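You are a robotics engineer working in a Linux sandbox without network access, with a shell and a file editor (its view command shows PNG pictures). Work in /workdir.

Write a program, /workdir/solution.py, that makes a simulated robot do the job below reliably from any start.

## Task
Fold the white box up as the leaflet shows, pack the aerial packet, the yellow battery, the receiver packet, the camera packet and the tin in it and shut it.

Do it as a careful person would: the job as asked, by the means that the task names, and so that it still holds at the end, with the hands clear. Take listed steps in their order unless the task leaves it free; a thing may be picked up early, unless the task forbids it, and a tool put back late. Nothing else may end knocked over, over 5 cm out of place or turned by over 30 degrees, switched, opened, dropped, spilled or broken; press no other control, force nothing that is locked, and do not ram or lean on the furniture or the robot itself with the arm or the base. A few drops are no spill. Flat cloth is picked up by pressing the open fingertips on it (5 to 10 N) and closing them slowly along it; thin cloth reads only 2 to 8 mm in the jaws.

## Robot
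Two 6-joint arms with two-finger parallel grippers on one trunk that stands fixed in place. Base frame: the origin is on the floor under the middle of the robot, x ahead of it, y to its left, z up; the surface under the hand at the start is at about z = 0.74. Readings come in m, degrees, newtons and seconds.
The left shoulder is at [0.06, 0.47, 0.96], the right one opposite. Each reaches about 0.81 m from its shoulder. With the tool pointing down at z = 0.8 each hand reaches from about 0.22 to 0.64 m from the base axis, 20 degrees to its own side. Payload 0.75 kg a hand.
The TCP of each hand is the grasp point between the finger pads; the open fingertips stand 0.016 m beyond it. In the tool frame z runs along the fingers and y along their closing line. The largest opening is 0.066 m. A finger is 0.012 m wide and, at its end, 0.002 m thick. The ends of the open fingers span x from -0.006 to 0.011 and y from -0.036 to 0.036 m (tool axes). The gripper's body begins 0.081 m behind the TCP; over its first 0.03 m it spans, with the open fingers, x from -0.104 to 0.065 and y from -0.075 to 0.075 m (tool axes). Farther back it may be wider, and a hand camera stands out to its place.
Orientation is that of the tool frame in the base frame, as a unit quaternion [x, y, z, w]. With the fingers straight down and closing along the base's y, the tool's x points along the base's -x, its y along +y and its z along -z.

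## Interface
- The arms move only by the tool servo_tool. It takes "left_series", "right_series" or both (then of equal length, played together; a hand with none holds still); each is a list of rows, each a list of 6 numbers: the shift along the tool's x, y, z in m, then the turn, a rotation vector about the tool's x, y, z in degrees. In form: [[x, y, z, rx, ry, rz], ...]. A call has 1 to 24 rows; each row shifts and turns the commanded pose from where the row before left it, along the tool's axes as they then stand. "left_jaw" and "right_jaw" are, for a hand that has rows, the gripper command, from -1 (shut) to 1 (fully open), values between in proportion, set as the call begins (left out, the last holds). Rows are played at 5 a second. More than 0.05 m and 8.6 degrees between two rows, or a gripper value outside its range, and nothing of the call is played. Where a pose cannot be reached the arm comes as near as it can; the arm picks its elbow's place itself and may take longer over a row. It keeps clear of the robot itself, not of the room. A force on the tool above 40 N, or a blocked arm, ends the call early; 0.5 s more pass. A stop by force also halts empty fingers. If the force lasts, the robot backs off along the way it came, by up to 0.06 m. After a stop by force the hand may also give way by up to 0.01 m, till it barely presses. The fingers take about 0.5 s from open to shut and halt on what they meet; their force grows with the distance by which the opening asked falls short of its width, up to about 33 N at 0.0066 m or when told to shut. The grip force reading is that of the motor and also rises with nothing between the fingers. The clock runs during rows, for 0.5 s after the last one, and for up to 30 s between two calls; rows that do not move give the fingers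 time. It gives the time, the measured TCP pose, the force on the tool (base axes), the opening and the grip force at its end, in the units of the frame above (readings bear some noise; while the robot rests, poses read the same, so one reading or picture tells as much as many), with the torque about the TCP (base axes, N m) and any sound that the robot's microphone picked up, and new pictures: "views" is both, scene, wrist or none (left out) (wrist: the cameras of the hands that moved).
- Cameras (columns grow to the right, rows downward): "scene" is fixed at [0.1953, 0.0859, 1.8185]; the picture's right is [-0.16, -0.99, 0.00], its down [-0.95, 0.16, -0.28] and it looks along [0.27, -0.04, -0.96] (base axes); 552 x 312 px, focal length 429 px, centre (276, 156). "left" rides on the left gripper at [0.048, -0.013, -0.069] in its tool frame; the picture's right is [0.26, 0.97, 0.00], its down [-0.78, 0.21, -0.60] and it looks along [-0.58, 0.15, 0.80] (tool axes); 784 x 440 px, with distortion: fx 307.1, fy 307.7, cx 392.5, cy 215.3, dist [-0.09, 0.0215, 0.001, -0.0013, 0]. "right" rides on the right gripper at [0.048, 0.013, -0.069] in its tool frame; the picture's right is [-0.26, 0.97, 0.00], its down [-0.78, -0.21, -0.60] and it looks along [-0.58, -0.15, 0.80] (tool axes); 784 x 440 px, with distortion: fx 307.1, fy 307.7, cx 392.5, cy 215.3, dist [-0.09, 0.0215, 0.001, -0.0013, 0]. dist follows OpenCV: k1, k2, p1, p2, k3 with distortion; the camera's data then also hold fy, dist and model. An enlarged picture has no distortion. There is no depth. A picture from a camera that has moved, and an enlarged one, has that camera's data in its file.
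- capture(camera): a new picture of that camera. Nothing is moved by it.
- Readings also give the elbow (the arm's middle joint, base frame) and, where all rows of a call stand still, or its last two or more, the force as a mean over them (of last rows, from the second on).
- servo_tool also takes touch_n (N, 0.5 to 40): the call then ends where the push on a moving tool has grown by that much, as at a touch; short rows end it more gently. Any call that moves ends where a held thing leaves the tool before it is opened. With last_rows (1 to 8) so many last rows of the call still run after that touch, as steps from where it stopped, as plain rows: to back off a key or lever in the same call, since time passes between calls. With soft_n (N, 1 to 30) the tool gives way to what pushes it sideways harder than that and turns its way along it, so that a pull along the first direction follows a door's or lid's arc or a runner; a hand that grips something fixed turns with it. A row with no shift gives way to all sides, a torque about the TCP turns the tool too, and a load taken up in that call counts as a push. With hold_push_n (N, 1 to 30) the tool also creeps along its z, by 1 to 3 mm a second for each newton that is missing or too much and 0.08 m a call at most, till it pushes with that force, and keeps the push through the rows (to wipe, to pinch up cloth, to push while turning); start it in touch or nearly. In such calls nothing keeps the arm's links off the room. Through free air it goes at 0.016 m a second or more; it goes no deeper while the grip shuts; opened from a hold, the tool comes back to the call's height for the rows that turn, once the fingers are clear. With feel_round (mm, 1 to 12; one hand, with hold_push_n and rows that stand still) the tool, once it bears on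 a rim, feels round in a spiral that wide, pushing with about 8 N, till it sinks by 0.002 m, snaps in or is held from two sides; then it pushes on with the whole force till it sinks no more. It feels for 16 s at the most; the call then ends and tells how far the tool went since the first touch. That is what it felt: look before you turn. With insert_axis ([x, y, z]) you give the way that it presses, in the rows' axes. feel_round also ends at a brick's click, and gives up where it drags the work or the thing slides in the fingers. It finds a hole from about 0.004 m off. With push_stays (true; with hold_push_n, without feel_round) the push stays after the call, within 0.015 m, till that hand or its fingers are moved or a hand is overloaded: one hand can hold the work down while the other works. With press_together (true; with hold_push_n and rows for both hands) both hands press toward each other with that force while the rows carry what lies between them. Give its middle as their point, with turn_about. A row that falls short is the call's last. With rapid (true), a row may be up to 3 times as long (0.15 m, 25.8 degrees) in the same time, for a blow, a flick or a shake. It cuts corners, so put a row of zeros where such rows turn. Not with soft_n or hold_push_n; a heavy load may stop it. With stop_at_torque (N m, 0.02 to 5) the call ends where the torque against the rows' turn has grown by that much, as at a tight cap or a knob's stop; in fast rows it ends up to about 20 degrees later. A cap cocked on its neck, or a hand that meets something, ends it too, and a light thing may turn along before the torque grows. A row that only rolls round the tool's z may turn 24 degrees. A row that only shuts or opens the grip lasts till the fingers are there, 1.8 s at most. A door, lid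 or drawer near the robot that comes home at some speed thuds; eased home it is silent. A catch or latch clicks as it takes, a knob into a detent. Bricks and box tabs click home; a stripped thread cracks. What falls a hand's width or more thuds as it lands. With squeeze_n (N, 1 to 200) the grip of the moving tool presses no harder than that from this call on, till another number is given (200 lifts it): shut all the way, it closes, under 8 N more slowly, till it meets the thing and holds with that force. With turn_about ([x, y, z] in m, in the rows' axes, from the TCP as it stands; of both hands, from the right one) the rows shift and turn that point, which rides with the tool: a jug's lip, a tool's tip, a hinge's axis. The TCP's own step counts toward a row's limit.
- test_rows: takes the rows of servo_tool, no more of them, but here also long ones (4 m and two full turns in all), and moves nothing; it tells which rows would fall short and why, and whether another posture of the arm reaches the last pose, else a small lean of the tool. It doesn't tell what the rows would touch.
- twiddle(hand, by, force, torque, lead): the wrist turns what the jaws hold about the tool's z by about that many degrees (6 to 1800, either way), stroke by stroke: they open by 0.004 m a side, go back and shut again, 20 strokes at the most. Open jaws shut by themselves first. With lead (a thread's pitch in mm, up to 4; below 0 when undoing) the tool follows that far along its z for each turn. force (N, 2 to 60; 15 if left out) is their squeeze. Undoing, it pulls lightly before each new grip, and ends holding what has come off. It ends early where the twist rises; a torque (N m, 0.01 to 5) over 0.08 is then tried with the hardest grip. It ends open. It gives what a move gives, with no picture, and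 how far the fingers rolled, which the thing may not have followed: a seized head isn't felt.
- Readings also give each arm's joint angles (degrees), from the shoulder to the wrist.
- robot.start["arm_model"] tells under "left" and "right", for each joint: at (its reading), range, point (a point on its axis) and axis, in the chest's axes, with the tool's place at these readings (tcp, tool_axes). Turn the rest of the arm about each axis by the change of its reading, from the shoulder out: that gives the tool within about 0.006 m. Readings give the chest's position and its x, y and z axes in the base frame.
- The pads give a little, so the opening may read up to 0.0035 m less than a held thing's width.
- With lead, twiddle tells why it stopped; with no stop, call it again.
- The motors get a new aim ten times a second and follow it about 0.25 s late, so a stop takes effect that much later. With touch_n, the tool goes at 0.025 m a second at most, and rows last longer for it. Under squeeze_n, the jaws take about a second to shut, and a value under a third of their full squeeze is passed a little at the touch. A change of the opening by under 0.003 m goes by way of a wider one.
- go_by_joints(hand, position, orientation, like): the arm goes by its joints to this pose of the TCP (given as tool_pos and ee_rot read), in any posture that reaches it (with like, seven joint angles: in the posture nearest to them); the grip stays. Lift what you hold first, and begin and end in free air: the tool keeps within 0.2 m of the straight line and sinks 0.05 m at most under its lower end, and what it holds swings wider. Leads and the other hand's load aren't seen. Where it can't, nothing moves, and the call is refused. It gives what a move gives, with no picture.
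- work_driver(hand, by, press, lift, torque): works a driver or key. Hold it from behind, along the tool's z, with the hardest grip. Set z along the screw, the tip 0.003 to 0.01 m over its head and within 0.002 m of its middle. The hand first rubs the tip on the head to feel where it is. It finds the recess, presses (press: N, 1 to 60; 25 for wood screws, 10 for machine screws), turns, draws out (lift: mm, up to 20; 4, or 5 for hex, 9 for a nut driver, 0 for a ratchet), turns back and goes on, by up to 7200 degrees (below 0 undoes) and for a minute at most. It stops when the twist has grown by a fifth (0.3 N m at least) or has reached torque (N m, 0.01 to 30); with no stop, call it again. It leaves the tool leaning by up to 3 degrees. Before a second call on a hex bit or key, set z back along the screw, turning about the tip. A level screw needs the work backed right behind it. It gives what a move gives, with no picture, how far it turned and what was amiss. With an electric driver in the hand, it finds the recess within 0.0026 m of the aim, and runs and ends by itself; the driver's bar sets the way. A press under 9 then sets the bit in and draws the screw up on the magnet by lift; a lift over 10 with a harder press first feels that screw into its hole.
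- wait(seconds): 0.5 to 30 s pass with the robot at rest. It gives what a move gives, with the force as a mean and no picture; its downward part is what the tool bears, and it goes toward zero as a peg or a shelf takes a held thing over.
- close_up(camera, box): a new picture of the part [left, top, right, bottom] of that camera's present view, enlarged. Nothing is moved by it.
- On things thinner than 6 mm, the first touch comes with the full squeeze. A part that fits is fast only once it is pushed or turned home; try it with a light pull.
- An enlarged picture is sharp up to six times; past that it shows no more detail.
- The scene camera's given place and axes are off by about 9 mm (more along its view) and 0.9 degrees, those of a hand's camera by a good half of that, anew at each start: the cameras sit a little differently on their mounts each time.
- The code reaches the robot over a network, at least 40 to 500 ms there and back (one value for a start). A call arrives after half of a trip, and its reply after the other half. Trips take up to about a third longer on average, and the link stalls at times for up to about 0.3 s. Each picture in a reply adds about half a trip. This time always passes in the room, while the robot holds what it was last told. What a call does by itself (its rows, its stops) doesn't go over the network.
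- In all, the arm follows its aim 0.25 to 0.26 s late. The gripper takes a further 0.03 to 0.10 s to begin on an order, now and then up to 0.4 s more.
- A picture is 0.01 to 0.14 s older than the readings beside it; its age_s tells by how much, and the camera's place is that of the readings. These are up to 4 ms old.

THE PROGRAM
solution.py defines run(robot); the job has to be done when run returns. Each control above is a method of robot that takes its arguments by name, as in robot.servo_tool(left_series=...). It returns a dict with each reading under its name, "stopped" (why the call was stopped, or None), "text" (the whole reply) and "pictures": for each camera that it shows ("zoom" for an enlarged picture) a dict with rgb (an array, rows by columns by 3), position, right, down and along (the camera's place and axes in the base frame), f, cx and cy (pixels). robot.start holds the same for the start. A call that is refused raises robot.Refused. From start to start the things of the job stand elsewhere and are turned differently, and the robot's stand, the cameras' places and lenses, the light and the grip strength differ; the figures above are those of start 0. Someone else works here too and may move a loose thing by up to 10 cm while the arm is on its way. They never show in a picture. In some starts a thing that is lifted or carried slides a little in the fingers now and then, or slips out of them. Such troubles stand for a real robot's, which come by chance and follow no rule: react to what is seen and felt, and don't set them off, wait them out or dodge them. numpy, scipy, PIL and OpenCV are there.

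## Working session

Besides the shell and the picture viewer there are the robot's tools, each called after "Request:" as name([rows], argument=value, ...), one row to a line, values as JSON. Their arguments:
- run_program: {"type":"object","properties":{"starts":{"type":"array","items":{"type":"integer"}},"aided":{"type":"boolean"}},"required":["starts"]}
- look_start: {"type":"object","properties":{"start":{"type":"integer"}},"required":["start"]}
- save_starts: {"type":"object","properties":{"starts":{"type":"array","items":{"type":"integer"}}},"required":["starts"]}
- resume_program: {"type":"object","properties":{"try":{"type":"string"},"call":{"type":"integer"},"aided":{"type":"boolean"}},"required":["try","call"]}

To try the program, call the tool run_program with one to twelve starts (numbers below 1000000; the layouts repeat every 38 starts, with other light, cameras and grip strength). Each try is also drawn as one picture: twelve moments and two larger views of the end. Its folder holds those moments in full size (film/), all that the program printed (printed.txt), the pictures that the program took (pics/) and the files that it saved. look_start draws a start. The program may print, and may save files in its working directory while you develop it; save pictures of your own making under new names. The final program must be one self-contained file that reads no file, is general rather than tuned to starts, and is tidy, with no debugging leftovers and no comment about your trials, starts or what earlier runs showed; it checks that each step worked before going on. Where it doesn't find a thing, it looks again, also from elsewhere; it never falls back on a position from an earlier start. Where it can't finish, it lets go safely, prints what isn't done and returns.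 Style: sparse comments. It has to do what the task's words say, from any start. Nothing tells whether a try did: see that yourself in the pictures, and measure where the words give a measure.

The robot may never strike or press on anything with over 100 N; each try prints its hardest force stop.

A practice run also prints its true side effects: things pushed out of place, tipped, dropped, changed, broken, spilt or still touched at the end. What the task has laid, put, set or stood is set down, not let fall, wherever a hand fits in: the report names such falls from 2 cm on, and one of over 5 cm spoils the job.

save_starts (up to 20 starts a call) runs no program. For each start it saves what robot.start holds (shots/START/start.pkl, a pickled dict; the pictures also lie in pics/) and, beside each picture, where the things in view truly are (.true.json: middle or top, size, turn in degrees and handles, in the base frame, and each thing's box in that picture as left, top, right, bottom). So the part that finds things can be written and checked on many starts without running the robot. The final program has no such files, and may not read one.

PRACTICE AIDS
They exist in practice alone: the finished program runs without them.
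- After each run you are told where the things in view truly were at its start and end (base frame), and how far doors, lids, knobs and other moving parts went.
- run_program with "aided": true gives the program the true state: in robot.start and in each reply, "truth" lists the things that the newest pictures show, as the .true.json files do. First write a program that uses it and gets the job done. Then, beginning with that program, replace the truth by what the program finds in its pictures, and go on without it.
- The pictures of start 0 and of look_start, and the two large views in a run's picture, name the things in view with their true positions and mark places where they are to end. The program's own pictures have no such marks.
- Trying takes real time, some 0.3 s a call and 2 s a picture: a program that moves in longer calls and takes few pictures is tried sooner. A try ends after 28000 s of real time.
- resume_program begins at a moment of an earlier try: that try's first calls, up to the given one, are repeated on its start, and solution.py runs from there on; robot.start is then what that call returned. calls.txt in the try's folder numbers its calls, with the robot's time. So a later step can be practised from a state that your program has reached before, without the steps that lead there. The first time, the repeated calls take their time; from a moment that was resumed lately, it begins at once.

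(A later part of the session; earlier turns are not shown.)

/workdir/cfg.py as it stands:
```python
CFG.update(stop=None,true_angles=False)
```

```bash
cd /workdir; cat fold.py
```

```text
from hand import *

# ---------------------------------------------------------------- folding
# Creases spring back, so each one is bent well past its angle.

SIDES = {1: 'far', -1: 'near'}
ENDS = {1: 'back', -1: 'front'}


def ray(angle):
    return np.array([cos(angle), sin(angle)])


class Lever:
    """Turns a panel with the pad of an open hand on its edge. Places and forces are (outward, up) from the crease."""

    def __init__(self, bench, end, name, crease, length, along, tilt, lean=8):
        self.bench, self.arm, self.name, self.length = bench, bench.arm(end), name, length
        self.crease, self.out = np.array([*crease, 0.0]), PANELS[name][2]
        self.along, self.tilt, self.lean = along, tilt, lean
        self.pivot, self.aimed, self.turned, self.push = np.array([-1.5, 0.5]), 0, 0, 0

    def tip(self):
        tip = self.bench.where(self.arm, -self.out) - self.crease
        return np.array([tip @ self.out, tip[2]])

    def force(self):
        force = self.bench.felt(self.arm)
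        return np.array([force @ self.out, force[2]])

    def pose(self, place, load=(0, 0), lean=None):
        R = shovel(self.out, lean or self.lean, self.tilt, self.along)
        return self.bench.pose(self.crease + place[0] * self.out + place[1] * Z, R, -self.out, load=load[0] * self.out + load[1] * Z)

    def arc(self, angle, push, drive, radius=None, lean=None):
        return self.pose(self.pivot + (radius or self.length) * ray(angle), drive * ray(angle + 90) - push * ray(angle), lean)

    def go(self, path, brace=0, **options):
        self.bench.press({self.arm: path}, brace=brace * self.out, **{'step': 0.005, **options})

    def hover(self, outside, height):
        self.bench.travel(self.arm, self.pose((self.length + outside, 110)), OPEN)
        self.go(self.pose((self.length + outside, height)), step=0.03, free=True)

    def meet(self, angle=0, outside=0):
        """Sets the pad against the edge, as low as the table allows."""
        u, z = (self.length + 4) * ray(angle)
        self.go([self.pose((u + outside, z + 8)), self.pose((u, z + 6))], step=0.012, free=True)
        height = z + 4
        for _ in range(8):
            self.go(self.pose((u, height)))
            above = self.tip()[1] - z
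            if above < 0.8 or above < 2.5 and self.force()[1] > 8:
                break
            height -= np.clip(above, 1, 2)
        self.pivot[1] = np.clip(above, -1, 1.5)
        self.go(self.arc(angle, 8, -3), 4)
        self.aimed = angle + 1

    def pry(self, wanted, angle):
        """Lifts the edge by friction, pushing on it with the wanted force; False if it slipped."""
        self.push, self.turned = 8, 0
        for _ in range(20):
            self.go(self.arc(self.aimed, self.push, 1), min(0.5 * self.push, 8))
            arm = self.tip() - self.pivot
            radius = np.linalg.norm(arm)
            if radius < self.length - 7.5:
                return False
            self.turned, pushed = azimuth(arm), self.force() @ arm / radius
            if self.turned > angle:
                return True
            self.push += np.clip(0.6 * (wanted - pushed), -3, 4)
            self.aimed += 4 * (pushed > wanted - 3 or self.turned > 3)
        return False

    def leave(self):
        u, z = self.tip()
        self.go([self.pose((u + 3, z + 2)), self.pose((self.length + 8, z + 2)), self.pose((self.length + 6, z + 14))],
                step=0.01, free=True)

    def swing(self, top, deep, lay):
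        """Carries the panel on to its top angle, while the pad slides onto its face."""
        def pose(angle):
            radius = self.length - deep * np.clip((angle - 40) / 35, 0, 1)
            return self.arc(angle, self.push * np.clip((75 - angle) / 40, 0, 1), 1 + angle / 40, radius, lean(angle))

        def lean(angle):
            return np.interp(angle, [60, top], [self.lean, lay])

        self.go([pose(angle) for angle in np.linspace(self.aimed + 4, top, 18)], 4, step=0.008)
        return [self.pose((self.length - deep) * ray(angle) + [0, 3], lean=lean(angle)) for angle in np.arange(top - 15, 55, -15)]

    def bear_down(self, top, deep, lay, wanted):
        """Leans on the panel a little more at a time, till it has the wanted angle."""
        for drive in 1 + top / 40 + np.arange(1, 9):
            self.bench.rig.wait(1.5)
            if azimuth(self.tip() - [0, CARD / 2]) + 2.4 > wanted:
                return
            self.go(self.arc(top, 0, drive, self.length - deep, lay), 4)

    def fold(self, top, push, dwell=0, deep=12, lay=25, wanted=None):
        """A first pry gives the crease a slight set, so that for the second the pad gets below the edge."""
        angles = self.bench.world.angles
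        self.hover(5, 30 + self.length * sin(min(angles[self.name], 60)))
        for more in (0, 2, -2, 4, 0, -3, 2, 5):
            self.bench.look(self.arm, choices({self.name: angles[self.name] + np.arange(-8, 13, 2)}))
            angle = angles[self.name]
            if angle > 40:
                self.aimed, self.push = angle - 30, 0
                break
            self.meet(max(0, angle - 8))
            if self.pry(10 if angle > 2.5 else push + more, max(20, angle + 5)) and angle > 2.5:
                break
            angles[self.name] = max(angle, 0.55 * (self.turned - 13))
            self.leave()
        else:
            raise Trouble(f'the {self.name} did not lift')
        back = self.swing(top, deep, lay)
        if wanted:
            self.bear_down(top, deep, lay, wanted)
        if dwell:
            self.bench.rig.wait(dwell)
        angles[self.name] = max(min(angle, top), 0.6 * (wanted or top) - 2)
        self.go(back + [self.pose((0.6 * self.length, 75)), self.pose((30, 110))], step=0.012, free=True)


def hold_floor(bench, end, y, force=22):
    bench.hold(bench.arm(end), (0, y), pointing(-80 * end, 42), force)


def hold_lid(bench, point):
    bench.hold(bench.arm(-1), point, pointing(68, 42), 24)


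def fold_side(bench, s, top=141, wanted=144):
    """The side has to stay nearly upright: leaning out, it would hold its ears up against the front wall's rim."""
    bench.station(*((0, 153) if s > 0 else (153, 0)), (-70, 0))
    hold_floor(bench, 1, 22, 24)
    lever = Lever(bench, -1, SIDES[s] + ' side', (101.5 * s, -30), 48.2, Y, 35 if s > 0 else 12)
    lever.fold(top, 14, 8, wanted=wanted)
    if wanted:
        bench.world.angles.update({f'{SIDES[s]} {end} ear': -12 for end in ENDS.values()})


def fold_ear(bench, s, end, gap):
    """One pad turns the ear in; then the other pinches it against the side, which the first one backs."""
    out, arm, name = s * X, bench.arm(end), f'{SIDES[s]} {ENDS[end]} ear'
    angles, tilt = bench.world.angles, 38 if s > 0 else 20

    def outer(x, y, z=14):
        return bench.pose([s * x, end * y, z], shovel(out, 6, tilt, -end * Y), -out)

    def inner(x, y, width=54, z=16):
        return bench.pose([s * x, end * y, z], shovel(out, 0, tilt, -end * Y), out, width)

    behind = [(101.5 - 42 * sin(angle), 78.3 + 42 * cos(angle)) for angle in np.linspace(min(angles[name], -4) - 26, 0, 4)]
    reach = max(behind)[0] + 8
    bench.station(*((0, reach) if s > 0 else (reach, 0)), (40 * end, 170 * end))
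    hold_floor(bench, -end, -55 * end, 18)
    if angles[name] < 50:
        bench.travel(arm, outer(*behind[0], 100), OPEN)
        bench.move({arm: outer(*behind[0], 70)})
        bench.look(arm)
        bench.move({arm: outer(*behind[0])}, step=0.02)
        bench.press({arm: [outer(*p) for p in behind[1:] + [(80, 115), (66, 98), (61, 82)]]}, step=0.01)
        bench.move({arm: [outer(60, 95), outer(70, 125), outer(75, 150)]}, step=0.015)
        angles[name] = 55
    else:
        bench.travel(arm, inner(76, 145, z=100), OPEN)
        bench.look(arm)
    bench.move({arm: inner(76, 145)}, jaws={arm: 54}, step=0.02)
    bench.press({arm: [inner(76, 104), inner(68, 86), inner(67, 72)]}, step=0.01)
    for x, y, width in ((67, 62, 36), (75, 50, 26), (100 - gap, 50, gap), (74, 52, 26), (66, 62, 36)):
        bench.press({arm: inner(x, y, width)}, jaws={arm: width}, step=0.004, rest=2)
    angles[name] = 88
    bench.move({arm: [inner(66, 78, 40), inner(66, 98, 40), inner(66, 105, 40, 100)]}, step=0.015)


class Roll:
    """Rolls the front wall over its ears and pinches the tabs into their slots. Places are (inward, up) from its crease."""

    def __init__(self, bench):
        self.bench, self.arm, self.load = bench, bench.arm(-1), np.zeros(2)

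    def pose(self, place, lean, width=2, load=(0, 0)):
        return self.bench.pose([0, place[0] - 81.7, place[1]], shovel(-Y, lean, 0, X), -Y, max(width, 2), [0, *load])

    def tip(self):
        return self.bench.where(self.arm, -Y)[1:] + [81.7, 0]

    def step(self, leading, backing, brace=5, most=10):
        """Brings the two fingertips to their places, pushing by up to so many newtons."""
        lean, width = azimuth(leading - backing), min(OPEN, np.linalg.norm(leading - backing))
        for _ in range(3):
            self.bench.press({self.arm: self.pose(leading, lean, width, self.load)}, brace=-brace * Y, jaws={self.arm: width})
            miss = leading - self.tip()
            self.load = np.clip(self.load + [0.9, 0.6] * miss, -most, most)
            if (abs(miss) < [1.5, 4]).all() or np.linalg.norm(self.arm.force) > 24:
                return

    @staticmethod
    def fingers(front, rolled, radius):
        """The places of a fingertip on the inner wall, so far from the rim, and of one that backs the front wall."""
        up = 180 - front
        leading = [0, 1.5] + 47.9 * ray(up) + 6.9 * ray(up - min(90, 0.85 * rolled))
        leading += radius * ray(up - rolled) + 1.5 * ray(up - rolled + 90)
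        return leading, [0, 1.5] + np.interp(rolled, [45, 90, 135, 150], [36, 33, 25, 20]) * ray(up) + 1.8 * ray(up + 90)

    def pinch(self, height, lean, width, down=0, squeeze=200):
        opening = 1000 * self.arm.width
        self.bench.press({self.arm: self.pose((opening - 1.5, height), lean, opening, (1, -down))},
                         jaws={self.arm: width}, step=0.004, turn=3, rest=3, squeeze_n=squeeze)

    def latch(self):
        """Pinches and rocks the two walls, and strokes the inner one down with a light grip, till both tabs click."""
        rig, clicks = self.bench.rig, self.bench.rig.clicks
        for down in (8, 12, 15):
            for pinch in ((24, 0, 20), (20, 0, 0), (20, -8, 0), (20, 4, 0), (20, -8, 0), (20, 2, 0),
                          (20, 2, 0, 0, 7), (10, 2, 0, down, 7), (10, 2, 20)):
                self.pinch(*pinch)
                if rig.clicks > clicks + 1:
                    return True
        return False

    def edge_height(self):
        R, p = panel_frame('inner', self.bench.world.angles)
        return (R @ [0, -182.7, 0] + p)[2]

    def get_under(self):
        bench, arm, angles = self.bench, self.arm, self.bench.world.angles
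        lever = Lever(bench, -1, 'front', (0, -81.7), 101, X, 0)
        lever.hover(5, 30 + self.edge_height())
        for more in (0, 2, -2, 4, None):
            bench.look(arm, choices({'front': [angles['front']], 'rim': range(0, 44, 3), 'inner': [0]}))
            if self.edge_height() > 9:
                break
            if more is None:
                raise Trouble('the front wall did not lift')
            lever.meet(max(0, math.degrees(self.edge_height() / 101) - 2))
            lever.pry(13 + more, 35)
            angles['rim'] = max(angles['rim'], 0.7 * (lever.turned - 10))
            lever.leave()
        bench.move({arm: [self.pose((-125, 70), 30), self.pose((-125, 25), 45), self.pose((-118, 11), 45)]}, jaws={arm: 0}, step=0.02)
        bench.move({arm: self.pose((-108, 7), 45)}, step=0.004)
        bench.press({arm: [self.pose((-100, 5.5), 45)] + [self.pose(78 * ray(180 - angle) + [0, 1.5], 45) for angle in (5, 20, 35, 50)]},
                    step=0.01)

    def stand_up(self):
        """Raises the front wall: by the inner wall while that is straight enough, else from behind."""
        bench, angles = self.bench, self.bench.world.angles
        front, rolled = angles['front'], angles['rim'] + angles['inner']
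        if front < 35:
            self.get_under()
            rolled = 36
        else:
            bench.travel(self.arm, self.pose((-70, 130), 30), 0 if rolled < 66 else OPEN)
            bench.move({self.arm: self.pose((-60, 70), 45) if rolled < 66 else self.pose((-40, 86), 70, OPEN)})
        angles.update(front=55, rim=45, inner=max(10, rolled - 45))
        if rolled < 66:
            for leading in (76 * ray(180 - angle) + [0, 1.5] for angle in (65, 80, 92)):
                self.step(leading, leading - 56 * ray(45), 3)
        else:
            for angle, lean, width in ((front - 10, 70, 66), (65, 70, 66), (78, 70, 66), (84, 60, 58), (84, 50, 50)):
                backing = self.fingers(angle, 45, 0)[1]
                self.step(backing + width * ray(lean), backing)
        return rolled

    def follow(self, *stages):
        for front, rolled, radius in stages:
            self.step(*self.fingers(front, rolled, radius), most=10 if rolled < 100 else 16)
            if rolled > 100 and np.linalg.norm(self.arm.force) > 35:
                raise Trouble('the inner wall is stuck')

    def run(self):
        bench, arm = self.bench, self.arm
        bench.station(0, 0)
        hold_floor(bench, 1, 45)
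        begun = self.stand_up()
        # Pressed fully upright, the front wall would jam the ears before the rim has pushed them down.
        stages = ((84, 36, 30), (85, 50, 28), (85, 65, 27), (84, 78, 27), (83, 90, 27), (85, 97, 28),
                  (89, 103, 29), (90, 118, 31), (90, 135, 32), (90, 150, 33))
        self.follow(*(stage for stage in stages if stage[1] > min(begun - 12, 100)))
        if self.latch():
            bench.world.angles.update({'front': 90, 'rim': 80, 'inner': 100, 'near side': 89, 'far side': 89,
                                       'near front ear': 90, 'far front ear': 90})
            self.pinch(self.tip()[1], 0, 20)
            place, lean, width = self.tip() + [5, 0], 0, 32
        else:
            bench.world.angles.update(front=52, rim=50, inner=60)
            self.pinch(22, 0, 20)
            self.load = np.zeros(2)
            self.follow((88, 150, 30), (82, 130, 30), (66, 112, 30))
            place, lean, width = np.array([5, 72]), 40, OPEN
        bench.press({arm: self.pose(place, lean, width)}, jaws={arm: width}, rest=3)
        bench.move({arm: self.pose(place + [0, 90], lean, width)})


def fold_wing(bench, s, top=150, dwell=5):
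    bench.station(*((0, 141) if s > 0 else (141, 0)), (205, 290))
    hold_lid(bench, (0, 200))
    Lever(bench, 1, SIDES[s] + ' wing', (97.1 * s, 245), 40.3, -Y, 35 if s > 0 else 12).fold(top, 15 if s > 0 else 13, dwell, deep=10)


def fold_flap(bench, top=100):
    """The flap keeps some spring: that is what holds the lid shut."""
    bench.station(0, 0)
    hold_lid(bench, (-14, 208))
    Lever(bench, 1, 'flap', (25, 282.6), 40.2, X, 5, 14).fold(top, 17, deep=10, lay=20)


class Lid:
    """Raises and shuts the lid. Places are (y, z) in the middle plane of the box."""

    def __init__(self, bench):
        self.bench, self.rear, self.front = bench, bench.arm(1), bench.arm(-1)

    def behind(self, place, lean, width=0, load=(0, 0)):
        return self.bench.pose([0, *place], shovel(Y, lean, 0, X), -Y, width, [0, *load])

    def before(self, place, lean, width=0, load=(0, 0)):
        return self.bench.pose([0, *place], shovel(-Y, lean, 0, X), -Y, width, [0, *load])

    def lift(self):
        """The lid's crease is the weaker one, so the back wall needs a finger of its own, wedged under the lid's hinge."""
        bench, rear, angles = self.bench, self.rear, self.bench.world.angles
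        bench.station(0, 0, ease=4)
        bench.hold(self.front, bench.free_spot(), pointing(-90, -20), 24)
        if angles['back'] + angles['lid'] < 20:
            lever = Lever(bench, 1, 'lid', (0, 129.6), 154.5, X, 0)
            lever.hover(36, 60 + 150 * sin(angles['lid']))
            bench.look(rear)
            lever.meet(max(0, angles['lid'] - 2), 30)
            if not lever.pry(10, 30):
                raise Trouble('the lid did not lift')
            lever.swing(70, 8, 15)
            angles['lid'] = 30
            lever.go([lever.pose(p, lean=12) for p in (146 * ray(55), 146 * ray(40), (165, 100), (175, 160))], step=0.02, free=True)
        else:
            bench.travel(rear, self.behind((340, 170), 20))
        bench.move({rear: [self.behind((320, 120), 40), self.behind((290, 58), 62)]}, jaws={rear: 0}, step=0.02)
        bench.press({rear: [self.behind(*p) for p in (((245, 58), 62), ((215, 108), 65), ((168, 138), 65), ((140, 46), 62),
                                                      ((141, 30), 52), ((140, 6), 47), ((121, 7), 47))]}, step=0.015)
        for angle in (25, 45, 60):
            load = 4.5 * np.array([-sin(angle), 0.5 * cos(angle)])
            pose = self.behind(37 * ray(angle) + [81.6, 1.5], np.interp(angle, [10, 50], [47, 60]), load=load)
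            bench.press({rear: pose}, brace=-0.6 * load[0] * Y)
        angles.update(back=27, lid=36)
        bench.move({rear: [self.behind((125, 18), 54), self.behind((150, 20), 54)]}, step=0.015)
        bench.let_go()

    def on_flap(self, lid, flap):
        hinge = np.array([80.6, 47.7]) + 153 * ray(90 + lid)
        return hinge + 26 * ray(90 + lid + flap) + 1.5 * ray(lid + flap)

    def shut(self):
        """The rear hand stands the back wall up and lays the lid over; a front fingertip tucks the flap in."""
        bench, rear, front = self.bench, self.rear, self.front
        bench.travel(front, self.before((-125, 110), 50), 0)
        bench.move({front: [self.before((-105, 42), 50), self.before((-84, 42), 50)]}, step=0.02)
        if bench.where(rear)[2] > 60:
            bench.travel(rear, self.behind((330, 130), 40), 0)
            bench.move({rear: [self.behind((290, 58), 60), self.behind((220, 32), 60)]}, step=0.02)
        bench.move({rear: [self.behind((175, 30), 60), self.behind((185, 22), 72, OPEN)]}, jaws={rear: OPEN}, step=0.02)
        for place, lean, push in (((135, 18), 72, 0), ((120, 20), 73, 2), ((108, 24), 75, 4), ((96, 28), 77, 6), ((83, 31), 78, 6),
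                                  ((83, 33), 55, 6), ((83, 34), 35, 6), ((87, 35), 35, 0)):
            bench.press({rear: self.behind(place, lean, OPEN, (-push, -2 * (lean < 50))),
                         front: self.before((-84, 42), 50, load=(0.8 * push, 0))}, turn=4)
        bench.move({front: [self.before((-125, 44), 50), self.before((-120, 130), 63, 36), self.before(self.on_flap(56, 52), 63, 36)]},
                   jaws={front: 36}, step=0.02)
        for place, push, lean in ((self.on_flap(69, 52), 0, 35), (self.on_flap(69, 72), 3, 35), (self.on_flap(70, 88), 6, 34),
                                  (self.on_flap(71, 97), 8, 33), ((-66, 70), 11, 32), ((-66, 62), 11, 28), ((-66, 55), 11, 24)):
            bench.press({front: self.before(place, 63, 36, (push, -1 - 2 * (push > 10))),
                         rear: self.behind((85, 35), lean, OPEN, (-0.7 * push, -2))}, step=0.004, turn=4)
        bench.press({front: self.before((-74, 57), 63, 36), rear: self.behind((87, 34), 23, OPEN, (0, -4))}, step=0.004)
        bench.move({front: [self.before((-95, 70), 60, 36), self.before((-100, 110), 40)]}, step=0.015)
        bench.press({front: [self.before((-55, 95), 40), self.before((-55, 56), 40, load=(0, -4)), self.before((-55, 51), 40, load=(0, -10))]},
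                    jaws={front: 0})
        bench.world.angles.update(back=88, lid=92, flap=88)
        bench.move({rear: [self.behind((95, 45), 19, OPEN), self.behind((100, 110), 19, OPEN)]}, step=0.015)
        bench.move({front: [self.before((-55, 58), 40), self.before((-55, 120), 40)]}, step=0.01)
        bench.park(rear)
```

```bash
cd /workdir; cat pack.py; cat dev.py
```

```text
from fold import *

# ---------------------------------------------------------------- the things

SLOTS = {'aerial packet': (-7, 0), 'yellow battery': (56, -25), 'receiver packet': (-56, -29), 'camera packet': (-56, 36),
         'tin': (56, 42)}


class Packer:
    """Finds, moves and packs the things. Places are in the base frame, in millimetres."""

    def __init__(self, bench):
        self.bench, self.world, self.things = bench, bench.world, bench.world.things

    def note(self, view):
        seen = self.world.spot_things(view)
        self.things.update(seen)
        return seen

    def search(self, names):
        """Looks over the table, from more and more places, till these things have shown."""
        bench, missing = self.bench, set(names)
        for x, y in ((430, 330), (430, 130), (540, 250), (340, 420), (520, 430), (330, 200), (560, 80), (330, 540)):
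            for arm in sorted(bench.rig.arms.values(), key=lambda a: sum(SIGN[a.side] * self.things[k].centre[1]
                                                                         for k in missing if k in self.things)):
                if missing:
                    bench.park(bench.other(arm))
                    bench.attempt(lambda: missing.difference_update(self.note(bench.wide_view(arm, (x, -y * SIGN[arm.side])))))
        if missing:
            raise Trouble('not found: ' + ', '.join(missing))

    def close_look(self, arm, name, toward):
        """Whether the thing shows near its place; a second look leans away, as glare may hide it."""
        bench, centre = self.bench, self.things[name].centre
        outward = np.cross(rz(bench.bearing(arm, centre)) @ X, Z)
        bench.park(bench.other(arm))
        for lean in (0, 22):
            bench.travel(arm, bench.gaze(arm, centre, 200, lambda more: spin(outward, lean + more) @ pointing(toward, 0)), OPEN)
            view = bench.shoot(arm)
            if abs(self.world.to_box(centre)[:2]).max() < 100 and self.world.angles['front'] > 45:
                bench.track(view)
            if name in self.note(view):
                return True
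        return False

    def obstacles(self, name):
        points = [thing.edges() for other, thing in self.things.items() if other != name]
        card = np.vstack([np.linspace(shape, np.roll(shape, 1, 0), 20).reshape(-1, 3) for shape in outlines(self.world.angles).values()])
        points += [self.world.to_base(card[card[:, 2] > 20])]
        points += [np.c_[self.bench.leaflet[::4] + [0.3 * h, 0], np.full(len(self.bench.leaflet[::4]), 1000 * TABLE + h)]
                   for h in range(0, 260, 25)]
        return np.vstack(points)

    @staticmethod
    def grasp(centre, height, toward, tilt):
        R = pointing(toward, tilt)
        tip = centre + rz(toward) @ [8 * sin(tilt), 0, 6.5 - height / 2 + 5 * abs(sin(tilt))]
        return tip / 1000 - R @ TIP, R

    @staticmethod
    def cost(arm, pose, width, obstacles):
        if not all(within_reach(arm.side, (pose[0] + height * Z, pose[1]), 32) for height in (0, 0.075)):
            return np.inf
        q, balls = inverse(arm.side, pose), 1000 * hull(arm.side, pose, width / 1000)
        room = (np.linalg.norm(balls[:, None, :3] - obstacles, axis=2) - balls[:, 3:]).min()
        stand = (np.hypot(np.maximum(balls[:, 0] - 175, 0), np.maximum(balls[:, 2] - 835, 0)) - balls[:, 3]).min()
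        if room < -7 or stand < 12:
            return np.inf
        return 3 * max(0, 6 - room) + max(0, 48 - q[2]) + max(0, 15 - q[4]) + 0.06 * abs(q[5]) + 0.05 * abs(q[3])

    def plan(self, name, places):
        """The cheapest way to take a thing to one of the places(arm, turn), each a cost, a point and the tool's azimuth."""
        thing, obstacles, best = self.things[name], self.obstacles(name), (np.inf, None)
        turns = range(0, 360, 20) if thing.round else (0, 180) + (90, 270) * int(thing.size[0] < 56)
        for arm in self.bench.rig.arms.values():
            for turn in turns:
                width = thing.size[1 if turn % 180 == 0 else 0]
                for tilt in (0, 8, 16, 24, 32, 40, 46, -8):
                    take = self.grasp(thing.centre, thing.size[2], thing.yaw + turn, tilt)
                    first, opening = min((self.cost(arm, take, w, obstacles) + 0.4 * (OPEN - w) + 0.3 * abs(tilt), w)
                                         for w in np.minimum(OPEN, width + np.array([40, 22, 12])))
                    for extra, point, toward in places(arm, 0 if thing.round else turn) if first < best[0] else ():
                        if first + extra < best[0]:
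                            put = self.grasp(point + thing.size[2] / 2 * Z, thing.size[2], toward, tilt)
                            total = first + extra + self.cost(arm, put, width + 6, obstacles)
                            best = min(best, (total, (arm, turn, take, opening, width, put, point, toward)), key=lambda c: c[0])
        return best[1]

    def carry(self, arm, pose, height):
        poses = [forward(arm.side, q) for q in np.linspace(arm.q, inverse(arm.side, (pose[0] + height * Z, pose[1])), 10)]
        way = [drawn_in(arm.side, (np.r_[p[:2], pose[0][2] + height], R)) for p, R in poses[1:]]
        return self.bench.rig.move({arm: way}, step=0.03)

    def lower(self, arm, pose):
        """Goes down to a pose or a touch, taking out the arm's error on the way; returns why it was stopped early, or None."""
        rig = self.bench.rig
        for height in (0.026, 0.026, 0.01):
            stop = rig.move({arm: (pose[0] + height * Z, pose[1])}, step=0.015)
            if stop:
                return stop
        free = arm.feel()[2]
        for height in (0.005, 0.002, 0, 0):
            if rig.move({arm: (pose[0] + height * Z, pose[1])}, step=0.003) or arm.feel()[2] > max(free, 0) + 6:
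                break
            if arm.pose[0][2] < pose[0][2] + 0.0015:
                break

    def transfer(self, name, places):
        """Looks at a thing closely, takes it and sets it down at one of the places; False if there is no way to."""
        bench, rig = self.bench, self.bench.rig
        for _ in range(4):
            plan = self.plan(name, places)
            if plan is None:
                return False
            before = self.things[name]
            if not self.close_look(plan[0], name, before.yaw + plan[1]):
                self.search([name])
            elif np.linalg.norm(self.things[name].centre - before.centre) < 30:
                break
        plan = self.plan(name, places)
        if plan is None:
            return False
        arm, turn, take, opening, width, put, point, toward = plan
        thing, height = self.things[name], 0.064 if self.world.angles['front'] > 45 else 0.04
        bench.park(bench.other(arm))
        rig.travel(arm, (take[0] + 0.075 * Z, take[1]))
        bench.move({arm: arm.goal}, jaws={arm: opening}, rest=2)
        stop = self.lower(arm, take) or rig.move({arm: arm.goal}, jaws={arm: 0}, rest=4, free=False)
        if stop or abs(1000 * arm.width - width + 1) > 5:
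            raise Trouble(f'the {name} was not gripped')
        stop = rig.move({arm: (take[0] + height * Z, take[1])}, step=0.02) or self.carry(arm, put, height)
        stop = stop or self.lower(arm, put)
        if stop and 1000 * arm.width > width - 8:
            put, point, toward = take, thing.centre - thing.size[2] / 2 * Z, thing.yaw + turn
            rig.move({arm: (np.r_[arm.goal[0][:2], put[0][2] + height], arm.goal[1])}, step=0.02)
            self.carry(arm, put, height)
            self.lower(arm, put)
        elif 1000 * arm.width < width - 8:
            point = np.r_[1000 * arm.pose[0][:2], 1000 * TABLE]
        self.things[name] = Thing(name, point + thing.size[2] / 2 * Z, toward - turn, thing.size)
        rig.move({arm: arm.goal}, jaws={arm: width + 7}, rest=3, free=False)
        bench.rise(arm, 110)
        if not self.close_look(arm, name, toward):
            self.search([name])
        return True

    def draw_near(self, name):
        """Drags a thing that cannot be gripped toward a shoulder, with a fingertip on its top."""
        bench = self.bench
        arm = min(bench.rig.arms.values(), key=lambda a: np.linalg.norm(1000 * SHOULDER[a.side] - self.things[name].centre))
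        bearing = bench.bearing(arm, self.things[name].centre)
        if not self.close_look(arm, name, bearing):
            return self.search([name])
        thing, obstacles = self.things[name], self.obstacles(name)
        for off, tilt in itertools.product((0, 30, -30, 60, -60, 90, -90), (15, 30, 45, 55)):
            R, shifts = pointing(bearing, tilt), np.linspace(0, -50, 6)[:, None] * (rz(bearing + off) @ X)
            way = [((thing.centre + thing.size[2] / 2 * Z + shift) / 1000 - R @ TIP, R) for shift in shifts]
            swept = np.vstack([thing.edges() + shift for shift in shifts[2:]])
            if np.linalg.norm(swept[:, None] - obstacles, axis=2).min() > 7 and all(self.cost(arm, p, 0, obstacles) < 99 for p in way):
                bench.travel(arm, (way[0][0] + 0.075 * Z, R), 0)
                bench.move({arm: (way[0][0] + 0.008 * Z, R)}, step=0.02)
                bench.press({arm: [(*pose, -7 * Z) for pose in way]})
                thing.centre += shifts[-1]
                return bench.rise(arm, 110)
        raise Trouble(f'the {name} cannot be reached')

    def work_area(self):
        """The cells of the table that the blank and the fingers at its edges will need."""
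        world, home = self.world, self.bench.home
        back = home(min(398, self.bench.room_behind([(153, -70), (153, 0), (150, 135), (150, -135)], 35)))
        area = np.any([world.footprint(place, 15) for place in np.linspace(world.place, back, 8)], axis=0)
        area |= world.footprint(back, 48) | world.footprint(home(402), 48)
        across, along = np.moveaxis((GRID[..., :2] - home()[:2]) @ world.mirror[:2, :2], -1, 0)
        return area | (abs(across + 15) < 70) & (along > -290) & (along < 365)

    def in_area(self, area, points):
        i, j = np.round((points[:, :2] - GRID[0, 0, :2]) / CELL).astype(int).T
        return area[np.clip(i, 0, area.shape[0] - 1), np.clip(j, 0, area.shape[1] - 1)].any()

    def handy(self, arm, point, yaw):
        """Whether a thing that lay so could be taken with the tilt that reaching into the box needs."""
        q = inverse(arm.side, self.grasp(point + 11 * Z, 22, yaw, 28))
        return q is not None and q[4] > 14 and abs(q[3]) < 100

    def table_places(self, name, area):
        """Free spots on either side where a thing may lie with its length toward the shoulder."""
        thing, spots = self.things[name], {}
        others = np.vstack([other.edges() for other in self.things.values() if other is not thing])
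        for arm in self.bench.rig.arms.values():
            found = []
            for x, y in ((x, y) for x in range(320, 530, 20) for y in range(260, 490, 20)):
                point = np.array([x, -y * SIGN[arm.side], 1000 * TABLE])
                for yaw in self.bench.bearing(arm, point) + np.array([0, -35, 35]):
                    edges = Thing(name, point, yaw, thing.size).edges()
                    room = np.linalg.norm(edges[:, None, :2] - others[:, :2], axis=2).min()
                    on_table = edges[:, 0].min() > 280 and edges[:, 0].max() < 565 and abs(edges[:, 1]).max() < 505
                    if room > 14 and on_table and not self.in_area(area, edges) and self.handy(arm, point, yaw):
                        found.append((max(0, 45 - room) + 0.03 * np.linalg.norm(point - thing.centre) + 0.05 * max(0, y - 420), point, yaw))
            spots[arm] = sorted(found, key=lambda c: c[0])[:12]
        return lambda arm, turn: [(cost, point, yaw + turn + flip) for cost, point, yaw in spots[arm] for flip in (0, 180)]

    def slot(self, name):
        x, y = SLOTS[name]
        return np.array([x if name == 'aerial packet' else x * self.world.mirror[1, 1], y, CARD])

    def slot_places(self, name):
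        return lambda arm, turn: [(0, self.world.to_base(self.slot(name)), self.world.place[2] + toward)
                                  for toward in (90, -90) if turn % 180 == 0]

    def inside(self, name):
        x, y, _ = self.world.to_box(self.things[name].corners()).T
        return abs(x).max() < 89 and y.min() > -67 and y.max() < 74

    def packed(self, name):
        thing = self.things[name]
        askew = 0 if thing.round else abs(wrap(2 * (thing.yaw - self.world.place[2] - 90))) / 2
        return self.inside(name) and np.linalg.norm((self.world.to_box(thing.centre) - self.slot(name))[:2]) < 10 and askew < 12

    def clear(self):
        """Lays aside the things that are in the way of the folding."""
        area = self.work_area()
        wider = cv2.dilate(area.astype(np.uint8), np.ones((5, 5), np.uint8)) > 0
        for _ in range(14):
            names = [name for name, thing in self.things.items() if self.in_area(area, thing.edges())]
            if not names:
                return
            self.bench.attempt(lambda: any(self.transfer(k, self.table_places(k, wider)) for k in names) or self.draw_near(names[0]))
        raise Trouble('no room could be made for the folding')

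    def pack_one(self, name):
        if not self.transfer(name, self.slot_places(name)):
            if not self.transfer(name, self.table_places(name, self.world.footprint(self.world.place, 45))):
                self.draw_near(name)

    def check(self):
        """Looks into the box, and seeks each thing whose colour is not where it was put."""
        bench, world = self.bench, self.world
        bench.park(bench.arm(1))
        view = bench.top_view(-1, [0, -25, 20], 260)
        bench.track(view)
        masks, pose = view.masks(world.tints[view.side]), world.camera(view)
        for name, thing in list(self.things.items()):
            rim = thing.centre + (thing.edges() - thing.centre) * [0.7, 0.7, 1]
            if view.sample(masks[name], view.project(rim, pose)).mean() < 0.4:
                arm = bench.arm(1 if self.slot(name)[1] > 0 else -1)
                if not self.close_look(arm, name, world.place[2] + 90 * SIGN[arm.side]):
                    self.search([name])

    def pack(self):
        bench, tries = self.bench, dict.fromkeys(SLOTS, 0)
        bench.insist(lambda: bench.park(*bench.rig.arms.values()))
        bench.insist(lambda: bench.station(0, 0))
        for _ in range(24):
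            names = [name for name in SLOTS if not (self.packed(name) or tries[name] > 2 and self.inside(name))]
            if names:
                name = min(names, key=lambda k: (tries[k] > 4, not self.inside(k)))
                tries[name] += 1
                bench.attempt(lambda: self.pack_one(name))
            elif bench.attempt(self.check) and all(map(self.inside, SLOTS)):
                return
        raise Trouble('not all things could be packed')
from main import *
import pickle,os,hashlib,traceback,time,copy
np.set_printoptions(precision=1,suppress=True,linewidth=200)
CFG=dict(stop=None,first=None,true_angles=False,verbose=1)
exec(open('/workdir/cfg.py').read())
def I(v): return '['+' '.join(f'{x:.0f}' for x in np.ravel(v))+']'
def short(k): return ''.join(w[0] for w in k.split()).upper() if ' ' in k else k
class Spy:
    def __init__(s,robot):
        s.robot,s.Refused,s.start=robot,robot.Refused,robot.start; s.n=0; s.last=robot.start; s.t=robot.start['t']; s.truth=robot.start.get('truth') or []; s.log=open('log.txt','w'); s.shots=[]; s.job=None; s.fmax=0
    def say(s,*a,loud=False):
        line=f'{s.n:4d} '+' '.join(str(x) for x in a); s.log.write(line+'\n'); s.log.flush()
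        if loud and (MOCK or 'FAILED' in line or 'DONE' in line): print(line)
    def __getattr__(s,name):
        def call(**k):
            try: r=getattr(s.robot,name)(**k)
            except s.Refused as e:
                s.n+=1; s.say('REFUSED',name,str(e)[:150],loud=True); raise
            s.n+=1
            if 't' in r: s.last=r; s.t=r['t']
            if r.get('truth'): s.truth=r['truth']
            if r.get('stopped'): s.say('!!',r['stopped'][:100],loud='left the tool' not in r['stopped'])
            for l in r['text'].split('\n'):
                if 'heard' in l or 'out of reach' in l: s.say('>>',l[:140],loud=True)
            return r
        return call
    def names(s):
        flip=s.job.bench.world.mirror[1,1]<0
        TN={'front':'front wall','rim':'wall top','inner':'inner wall','back':'back wall','lid':'lid','flap':'lid flap'}
        for a,b in (('near','right' if flip else 'left'),('far','left' if flip else 'right')):
            for c,d in (('side','side'),('front ear','front ear'),('back ear','back ear'),('wing','lid wing')): TN[a+' '+c]=b+' '+d
        return TN
    def angles(s):
        now={t['name'][10:]:t['now'] for t in s.truth if 'now' in t}
        return {k:now[v] for k,v in s.names().items() if v in now}
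    def box(s):
        for t in s.truth:
            if t['name']=='white box': return np.array([t['centre'][0]*1000,t['centre'][1]*1000,(t['yaw']+90)%180-90])
    def key(s): return '/workdir/ck/'+hashlib.md5(repr([round(s.last['t'],1),np.round(s.last['left_tool_pos'],3).tolist(),np.round(s.last['right_tool_pos'],3).tolist()]).encode()).hexdigest()[:12]+'.pkl'
    def save(s,what):
        j=s.job; b=j.bench; w=b.world; b.rig.wait(0.5)
        st=dict(n=s.n,stage=s.stage,world={k:v for k,v in vars(w).items() if k not in('rig','things')},things={k:(t.name,t.centre,t.yaw,t.size) for k,t in w.things.items()},
            bench={k:(v.side if isinstance(v,Arm) else v) for k,v in vars(b).items() if k not in('rig','world')},arms={k:vars(a) for k,a in b.rig.arms.items()},
            job={k:v for k,v in vars(j).items() if k not in ('bench','packer','angles')})
        pickle.dump(st,open(s.key(),'wb')); s.say('CK',what,f't={s.t:.0f}'); pickle.dump(s.shots,open('shots.pkl','wb'))
    def load(s):
        import glob
        def far(f):
            st=pickle.load(open(f,'rb')); return sum(np.linalg.norm(st['arms'][k]['told'][0]-s.last[k+'_tool_pos'])+0.001*abs(st['arms'][k]['joints']-s.job.bench.rig.arms[k].joints).sum() for k in SIGN)+(CFG.get('n',st['n'])!=st['n'])
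        f=s.key() if os.path.exists(s.key()) else min(glob.glob('/workdir/ck/*.pkl'),key=far)
        print('checkpoint',f,far(f),s.last['t'])
        st=pickle.load(open(f,'rb')); j=s.job; b=j.bench; w=b.world; s.n=st['n']
        w.angles.update(st['world'].pop('angles')); vars(w).update(st['world']); w.things.update({k:Thing(*t) for k,t in st['things'].items()})
        vars(b).update(st['bench']); b.holder=b.rig.arms.get(b.holder); vars(j).update(st['job'])
        for k,a in b.rig.arms.items(): vars(a).update(st['arms'][k])
        return st['stage']
SPY=None
def after(cls,name):
    def deco(f):
        old=getattr(cls,name)
        def new(self,*a,**k):
            r=old(self,*a,**k); f(self,r,*a,**k); return r
        setattr(cls,name,new)
    return deco
def before(cls,name):
    def deco(f):
        old=getattr(cls,name)
        def new(self,*a,**k):
            f(self,*a,**k); return old(self,*a,**k)
        setattr(cls,name,new)
    return deco
def angs(d): return ' '.join(f'{short(k)}={v:.0f}' for k,v in d.items() if abs(v)>0.5)
@after(Bench,'shoot')
def _(b,v,arm):
    w=b.world; caller=[f.name for f in traceback.extract_stack()[:-2] if f.name not in('new','<lambda>')][-3:]
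    SPY.shots.append(copy.deepcopy(dict(n=SPY.n,side=v.side,joints=v.joints,width=v.width,balls=v.balls,caller=caller,world={k:x for k,x in vars(w).items() if k not in('rig','things')},truth=SPY.truth,angles=SPY.angles(),box=SPY.box())))
    SPY.say('shot',v.side[0],'/'.join(caller),'true',angs(SPY.angles()))
@after(World,'fit')
def _(w,f,view,*a,**k):
    if CFG['verbose']>1: SPY.say(f'  fit {f.share:.2f} {f.count}')
@after(World,'accept')
def _(w,r,f):
    T=SPY.angles(); tb=SPY.box()
    SPY.say(f'  accept {f.share:.2f} {f.count} place',w.place,'err',w.place-tb if tb is not None else '',' '.join(f'{short(k)}={w.angles[k]:.0f}'+(f'({T[k]:.0f})' if k in T else '') for k in f.free))
@after(Bench,'track')
def _(b,r,*a,**k):
    if not r: SPY.say('  TRACK FAILED',loud=True)
@after(Bench,'survey')
def _(b,r,end,target,options=None,share=0):
    T=SPY.angles(); w=b.world; names=list(options[0]) if options else []
    SPY.say('survey',' '.join(f'{short(k)}={w.angles[k]:.0f}'+(f'({T[k]:.0f})' if k in T else '') for k in names),'<<<'*any(abs(w.angles[k]-T.get(k,w.angles[k]))>4 for k in names))
    if CFG['true_angles']: w.angles.update(T)
@before(World,'scan')
def _(w,view,options): SPY.shots[-1]['options']=options
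@before(Bench,'slide')
def _(b,goal): SPY.say('slide',b.world.place,'->',goal)
@after(Bench,'hold')
def _(b,r,arm,*a,**k): SPY.say('hold',arm.side[0],I(b.where(arm)),'down',round(b.down),I(b.felt(arm)))
@after(Bench,'move')
def _(b,r,paths,*a,**k):
    if CFG['verbose']: SPY.say('   ',' | '.join(f"{x.side[0]} {I(b.where(x))} w{1000*x.width:.0f} F{I(b.felt(x))} raw{np.linalg.norm(x.force):.0f}" for x in b.rig.arms.values() if x in paths or x is b.holder),angs(SPY.angles()))
@after(Lever,'pry')
def _(l,r,*a): SPY.say('pry',l.name,a,r,f'turned {l.turned:.0f} push {l.push:.0f}',angs(SPY.angles()),loud=not r)
@after(Packer,'note')
def _(p,seen,view):
    T={t['name']:t for t in SPY.truth}
    SPY.say('  things',' | '.join(f"{k[:3]} {I(t.centre[:2])}{t.yaw:.0f}"+(f" e{I(t.centre[:2]-1000*np.array(T[k]['centre'][:2]))}{wrap(2*(t.yaw-T[k]['yaw']))/2:.0f}" if k in T else '')+'*'*int(t.size[1]<t.size[2]) for k,t in seen.items()))
@after(Packer,'transfer')
def _(p,r,name,*a,**k): SPY.say('transfer',name,r,I(p.world.to_box(p.things[name].centre)),loud=True)
@before(Job,'ensure')
def _(j,done,*a,**k):
    if not done(): SPY.save('ensure')
@before(Packer,'pack_one')
def _(p,*a,**k): SPY.save('pack_one')
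@after(Lever,'bear_down')
def _(l,r,*a): SPY.say('bear',l.name,f'{azimuth(l.tip()-[0,1.5])+2.4:.1f}',I(l.force()),angs(SPY.angles()))
@after(Roll,'step')
def _(l,r,leading,backing,*a,**k):
    A=SPY.angles(); tip=l.tip()
    if 'inner' not in A: return
    up=180-A['front']; c=np.array([0,1.5])+47.9*ray(up)+6.9*ray(up-A['rim']); d=up-A['rim']-A['inner']
    SPY.say('roll',f"{A['front']:.0f}/{A['rim']:.0f}/{A['inner']:.0f} s{A.get('near side',0):.0f},{A.get('far side',0):.0f} e{A.get('near front ear',0):.0f},{A.get('far front ear',0):.0f} r{(tip-c)@ray(d):.0f} g{(tip-c)@ray(d+90)-1.5:.0f} m{I(leading-tip)} L{I(l.load)} F{I(l.bench.felt(l.arm)[1:])}")
@after(Roll,'latch')
def _(l,r): SPY.say('latch',r,angs(SPY.angles()),loud=True)
@after(Packer,'lower')
def _(p,r,arm,pose): SPY.say('  lower',r,'miss',I(1000*(arm.pose[0]-pose[0])),'F',I(arm.feel()),f'w{1000*arm.width:.0f} at',I(1000*pose[0]))
@before(Packer,'draw_near')
def _(p,name): SPY.save('draw_near '+name)
_print=print
def print(*a):
    if a and str(a[0]).startswith('Trying'): SPY.say(*a)
    if MOCK or not str(a[0]).startswith('Trying'): _print(*a)
def run(robot):
    global SPY
    SPY=spy=Spy(robot); spy.job=job=Job(spy); steps=job.steps(); i=0
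    if robot.start['t']>0.5: i=spy.load()
    if CFG['first'] is not None: i=CFG['first']
    try:
        for spy.stage in range(i,len(steps) if CFG['stop'] is None else CFG['stop']):
            spy.say('==',steps[spy.stage][0],f't={spy.t:.0f}',loud=True)
            if spy.stage: spy.save('stage')
            steps[spy.stage][1]()
        spy.stage+=1; spy.save('end'); spy.say('DONE',f't={spy.t:.0f}',loud=True)
    except Exception as e:
        spy.say('FAILED',repr(e),' < '.join(f'{f.name}:{f.lineno}' for f in traceback.extract_tb(e.__traceback__)[::-1] if f.name not in('new','<lambda>')),loud=True)
        if MOCK and not isinstance(e,Trouble): raise
    pickle.dump(spy.shots,open('shots.pkl','wb'))
    job.bench.retreat(); job.bench.park(*job.bench.rig.arms.values())
MOCK=False
```

```bash
cd /workdir; for s in 5 22 18 2; do echo == $s; grep -n -E "shut the lid|Trying|!!|<<<|Stopped" runs/062_start$s/log.txt | cut -c1-200 | head -40; done
```

```text
== 5
445: 496 !! stopped in row 5 (right hand): the held thing left the tool; the commanded pose is now the measured 
766: 819 Trying again: the flap did not lift
842: 938 !! stopped in row 1 (left hand): the force on the tool passed its limit at 44 N (the readings are from 
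844: 938 Trying again: the receiver packet was not gripped
855: 958 !! stopped in row 2 (left hand): the force on the tool passed its limit at 40 N (the readings are from 
857: 958 Trying again: the receiver packet was not gripped
893:1038 Trying again: the tin was not gripped
915:1080 == shut the lid t=1380
945:1110 !! stopped in row 5 (right hand): the force on the tool passed its limit at 40 N (the readings are from
946:1110 Trying again: stopped in row 5 (right hand): the force on the tool passed its limit at 40 N (the readings are from after the stop); the commanded pose is now the measured one
956:1126 !! stopped in row 5 (right hand): the force on the tool passed its limit at 40 N (the readings are from
957:1126 Trying again: stopped in row 5 (right hand): the force on the tool passed its limit at 40 N (the readings are from after the stop); the commanded pose is now the measured one
968:1143 !! stopped in row 5 (right hand): the force on the tool passed its limit at 40 N (the readings are from
969:1143 Trying again: stopped in row 5 (right hand): the force on the tool passed its limit at 40 N (the readings are from after the stop); the commanded pose is now the measured one
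978:1157 !! stopped in row 2 (right hand): the force on the tool passed its limit at 55 N (the readings are from
979:1157 Trying again: stopped in row 2 (right hand): the force on the tool passed its limit at 55 N (the readings are from after the stop); the commanded pose is now the measured one
== 22
213: 283 survey NS=85(86) NBE=-8(-9) NFE=-4(-9) <<<
252: 323 !! stopped in row 5 (right hand): the held thing left the tool; the commanded pose is now the measured 
392: 458 !! stopped in row 2 (right hand): the held thing left the tool; the commanded pose is now the measured 
395: 460 !! stopped in row 1 (right hand): the held thing left the tool; the commanded pose is now the measured 
397: 462 !! stopped in row 2 (right hand): the held thing left the tool; the commanded pose is now the measured 
662: 812 == shut the lid t=1409
694: 844 !! stopped in row 5 (right hand): the force on the tool passed its limit at 40 N (the readings are from
695: 844 Trying again: stopped in row 5 (right hand): the force on the tool passed its limit at 40 N (the readings are from after the stop); the commanded pose is now the measured one
699: 852 survey back=-1 lid=18(23) flap=48(54) <<<
710: 864 Trying again: the box is not where it was
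714: 870 survey back=7 lid=7(23) flap=49(54) <<<
722: 879 Trying again: the box is not where it was
726: 887 survey back=8 lid=3(21) flap=49(53) <<<
731: 893 !! stopped in row 2 (left hand): the force on the tool passed its limit at 40 N (the readings are from 
732: 893 Trying again: stopped in row 2 (left hand): the force on the tool passed its limit at 40 N (the readings are from after the stop); the commanded pose is now the measured one
742: 911 survey back=6 lid=3 flap=50(59) <<<
== 18
213: 262 !! stopped in row 4 (right hand): the held thing left the tool; the commanded pose is now the measured 
347: 392 !! stopped in row 2 (right hand): the held thing left the tool; the commanded pose is now the measured 
352: 396 !! stopped in row 2 (right hand): the held thing left the tool; the commanded pose is now the measured 
394: 434 survey front=54(53) rim=43(36) inner=62(72) <<<
430: 468 !! stopped in row 2 (right hand): the held thing left the tool; the commanded pose is now the measured 
438: 474 !! stopped in row 7 (right hand): the held thing left the tool; the commanded pose is now the measured 
482: 514 survey front=55(53) rim=43 inner=62(72) <<<
519: 548 !! stopped in row 1 (right hand): the held thing left the tool; the commanded pose is now the measured 
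565: 589 survey front=55(53) rim=44 inner=62(73) <<<
605: 626 !! stopped in row 1 (right hand): the held thing left the tool; the commanded pose is now the measured 
606: 627 !! stopped in row 1 (right hand): the held thing left the tool; the commanded pose is now the measured 
652: 668 survey front=55(53) rim=43 inner=62(73) <<<
726: 736 !! stopped in row 1 (right hand): the held thing left the tool; the commanded pose is now the measured 
736: 744 survey front=51(52) rim=46 inner=57(76) <<<
772: 778 !! stopped in row 2 (right hand): the held thing left the tool; the commanded pose is now the measured 
776: 781 !! stopped in row 1 (right hand): the held thing left the tool; the commanded pose is now the measured 
777: 782 !! stopped in row 2 (right hand): the held thing left the tool; the commanded pose is now the measured 
811: 814 !! stopped in row 2 (right hand): the held thing left the tool; the commanded pose is now the measured 
823: 823 survey front=52(53) rim=47 inner=53(76) <<<
== 2
91: 151 Trying again: the tin was not gripped
309: 400 survey NS=86(86) NBE=-10(-10) NFE=-4(-10) <<<
358: 454 !! stopped in row 4 (right hand): the held thing left the tool; the commanded pose is now the measured 
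990:1157 == shut the lid t=1913
1030:1198 survey back=24(26) lid=40(36) flap=49(52) <<<
1059:1229 survey back=89 lid=89(94) flap=88(86) <<<
```

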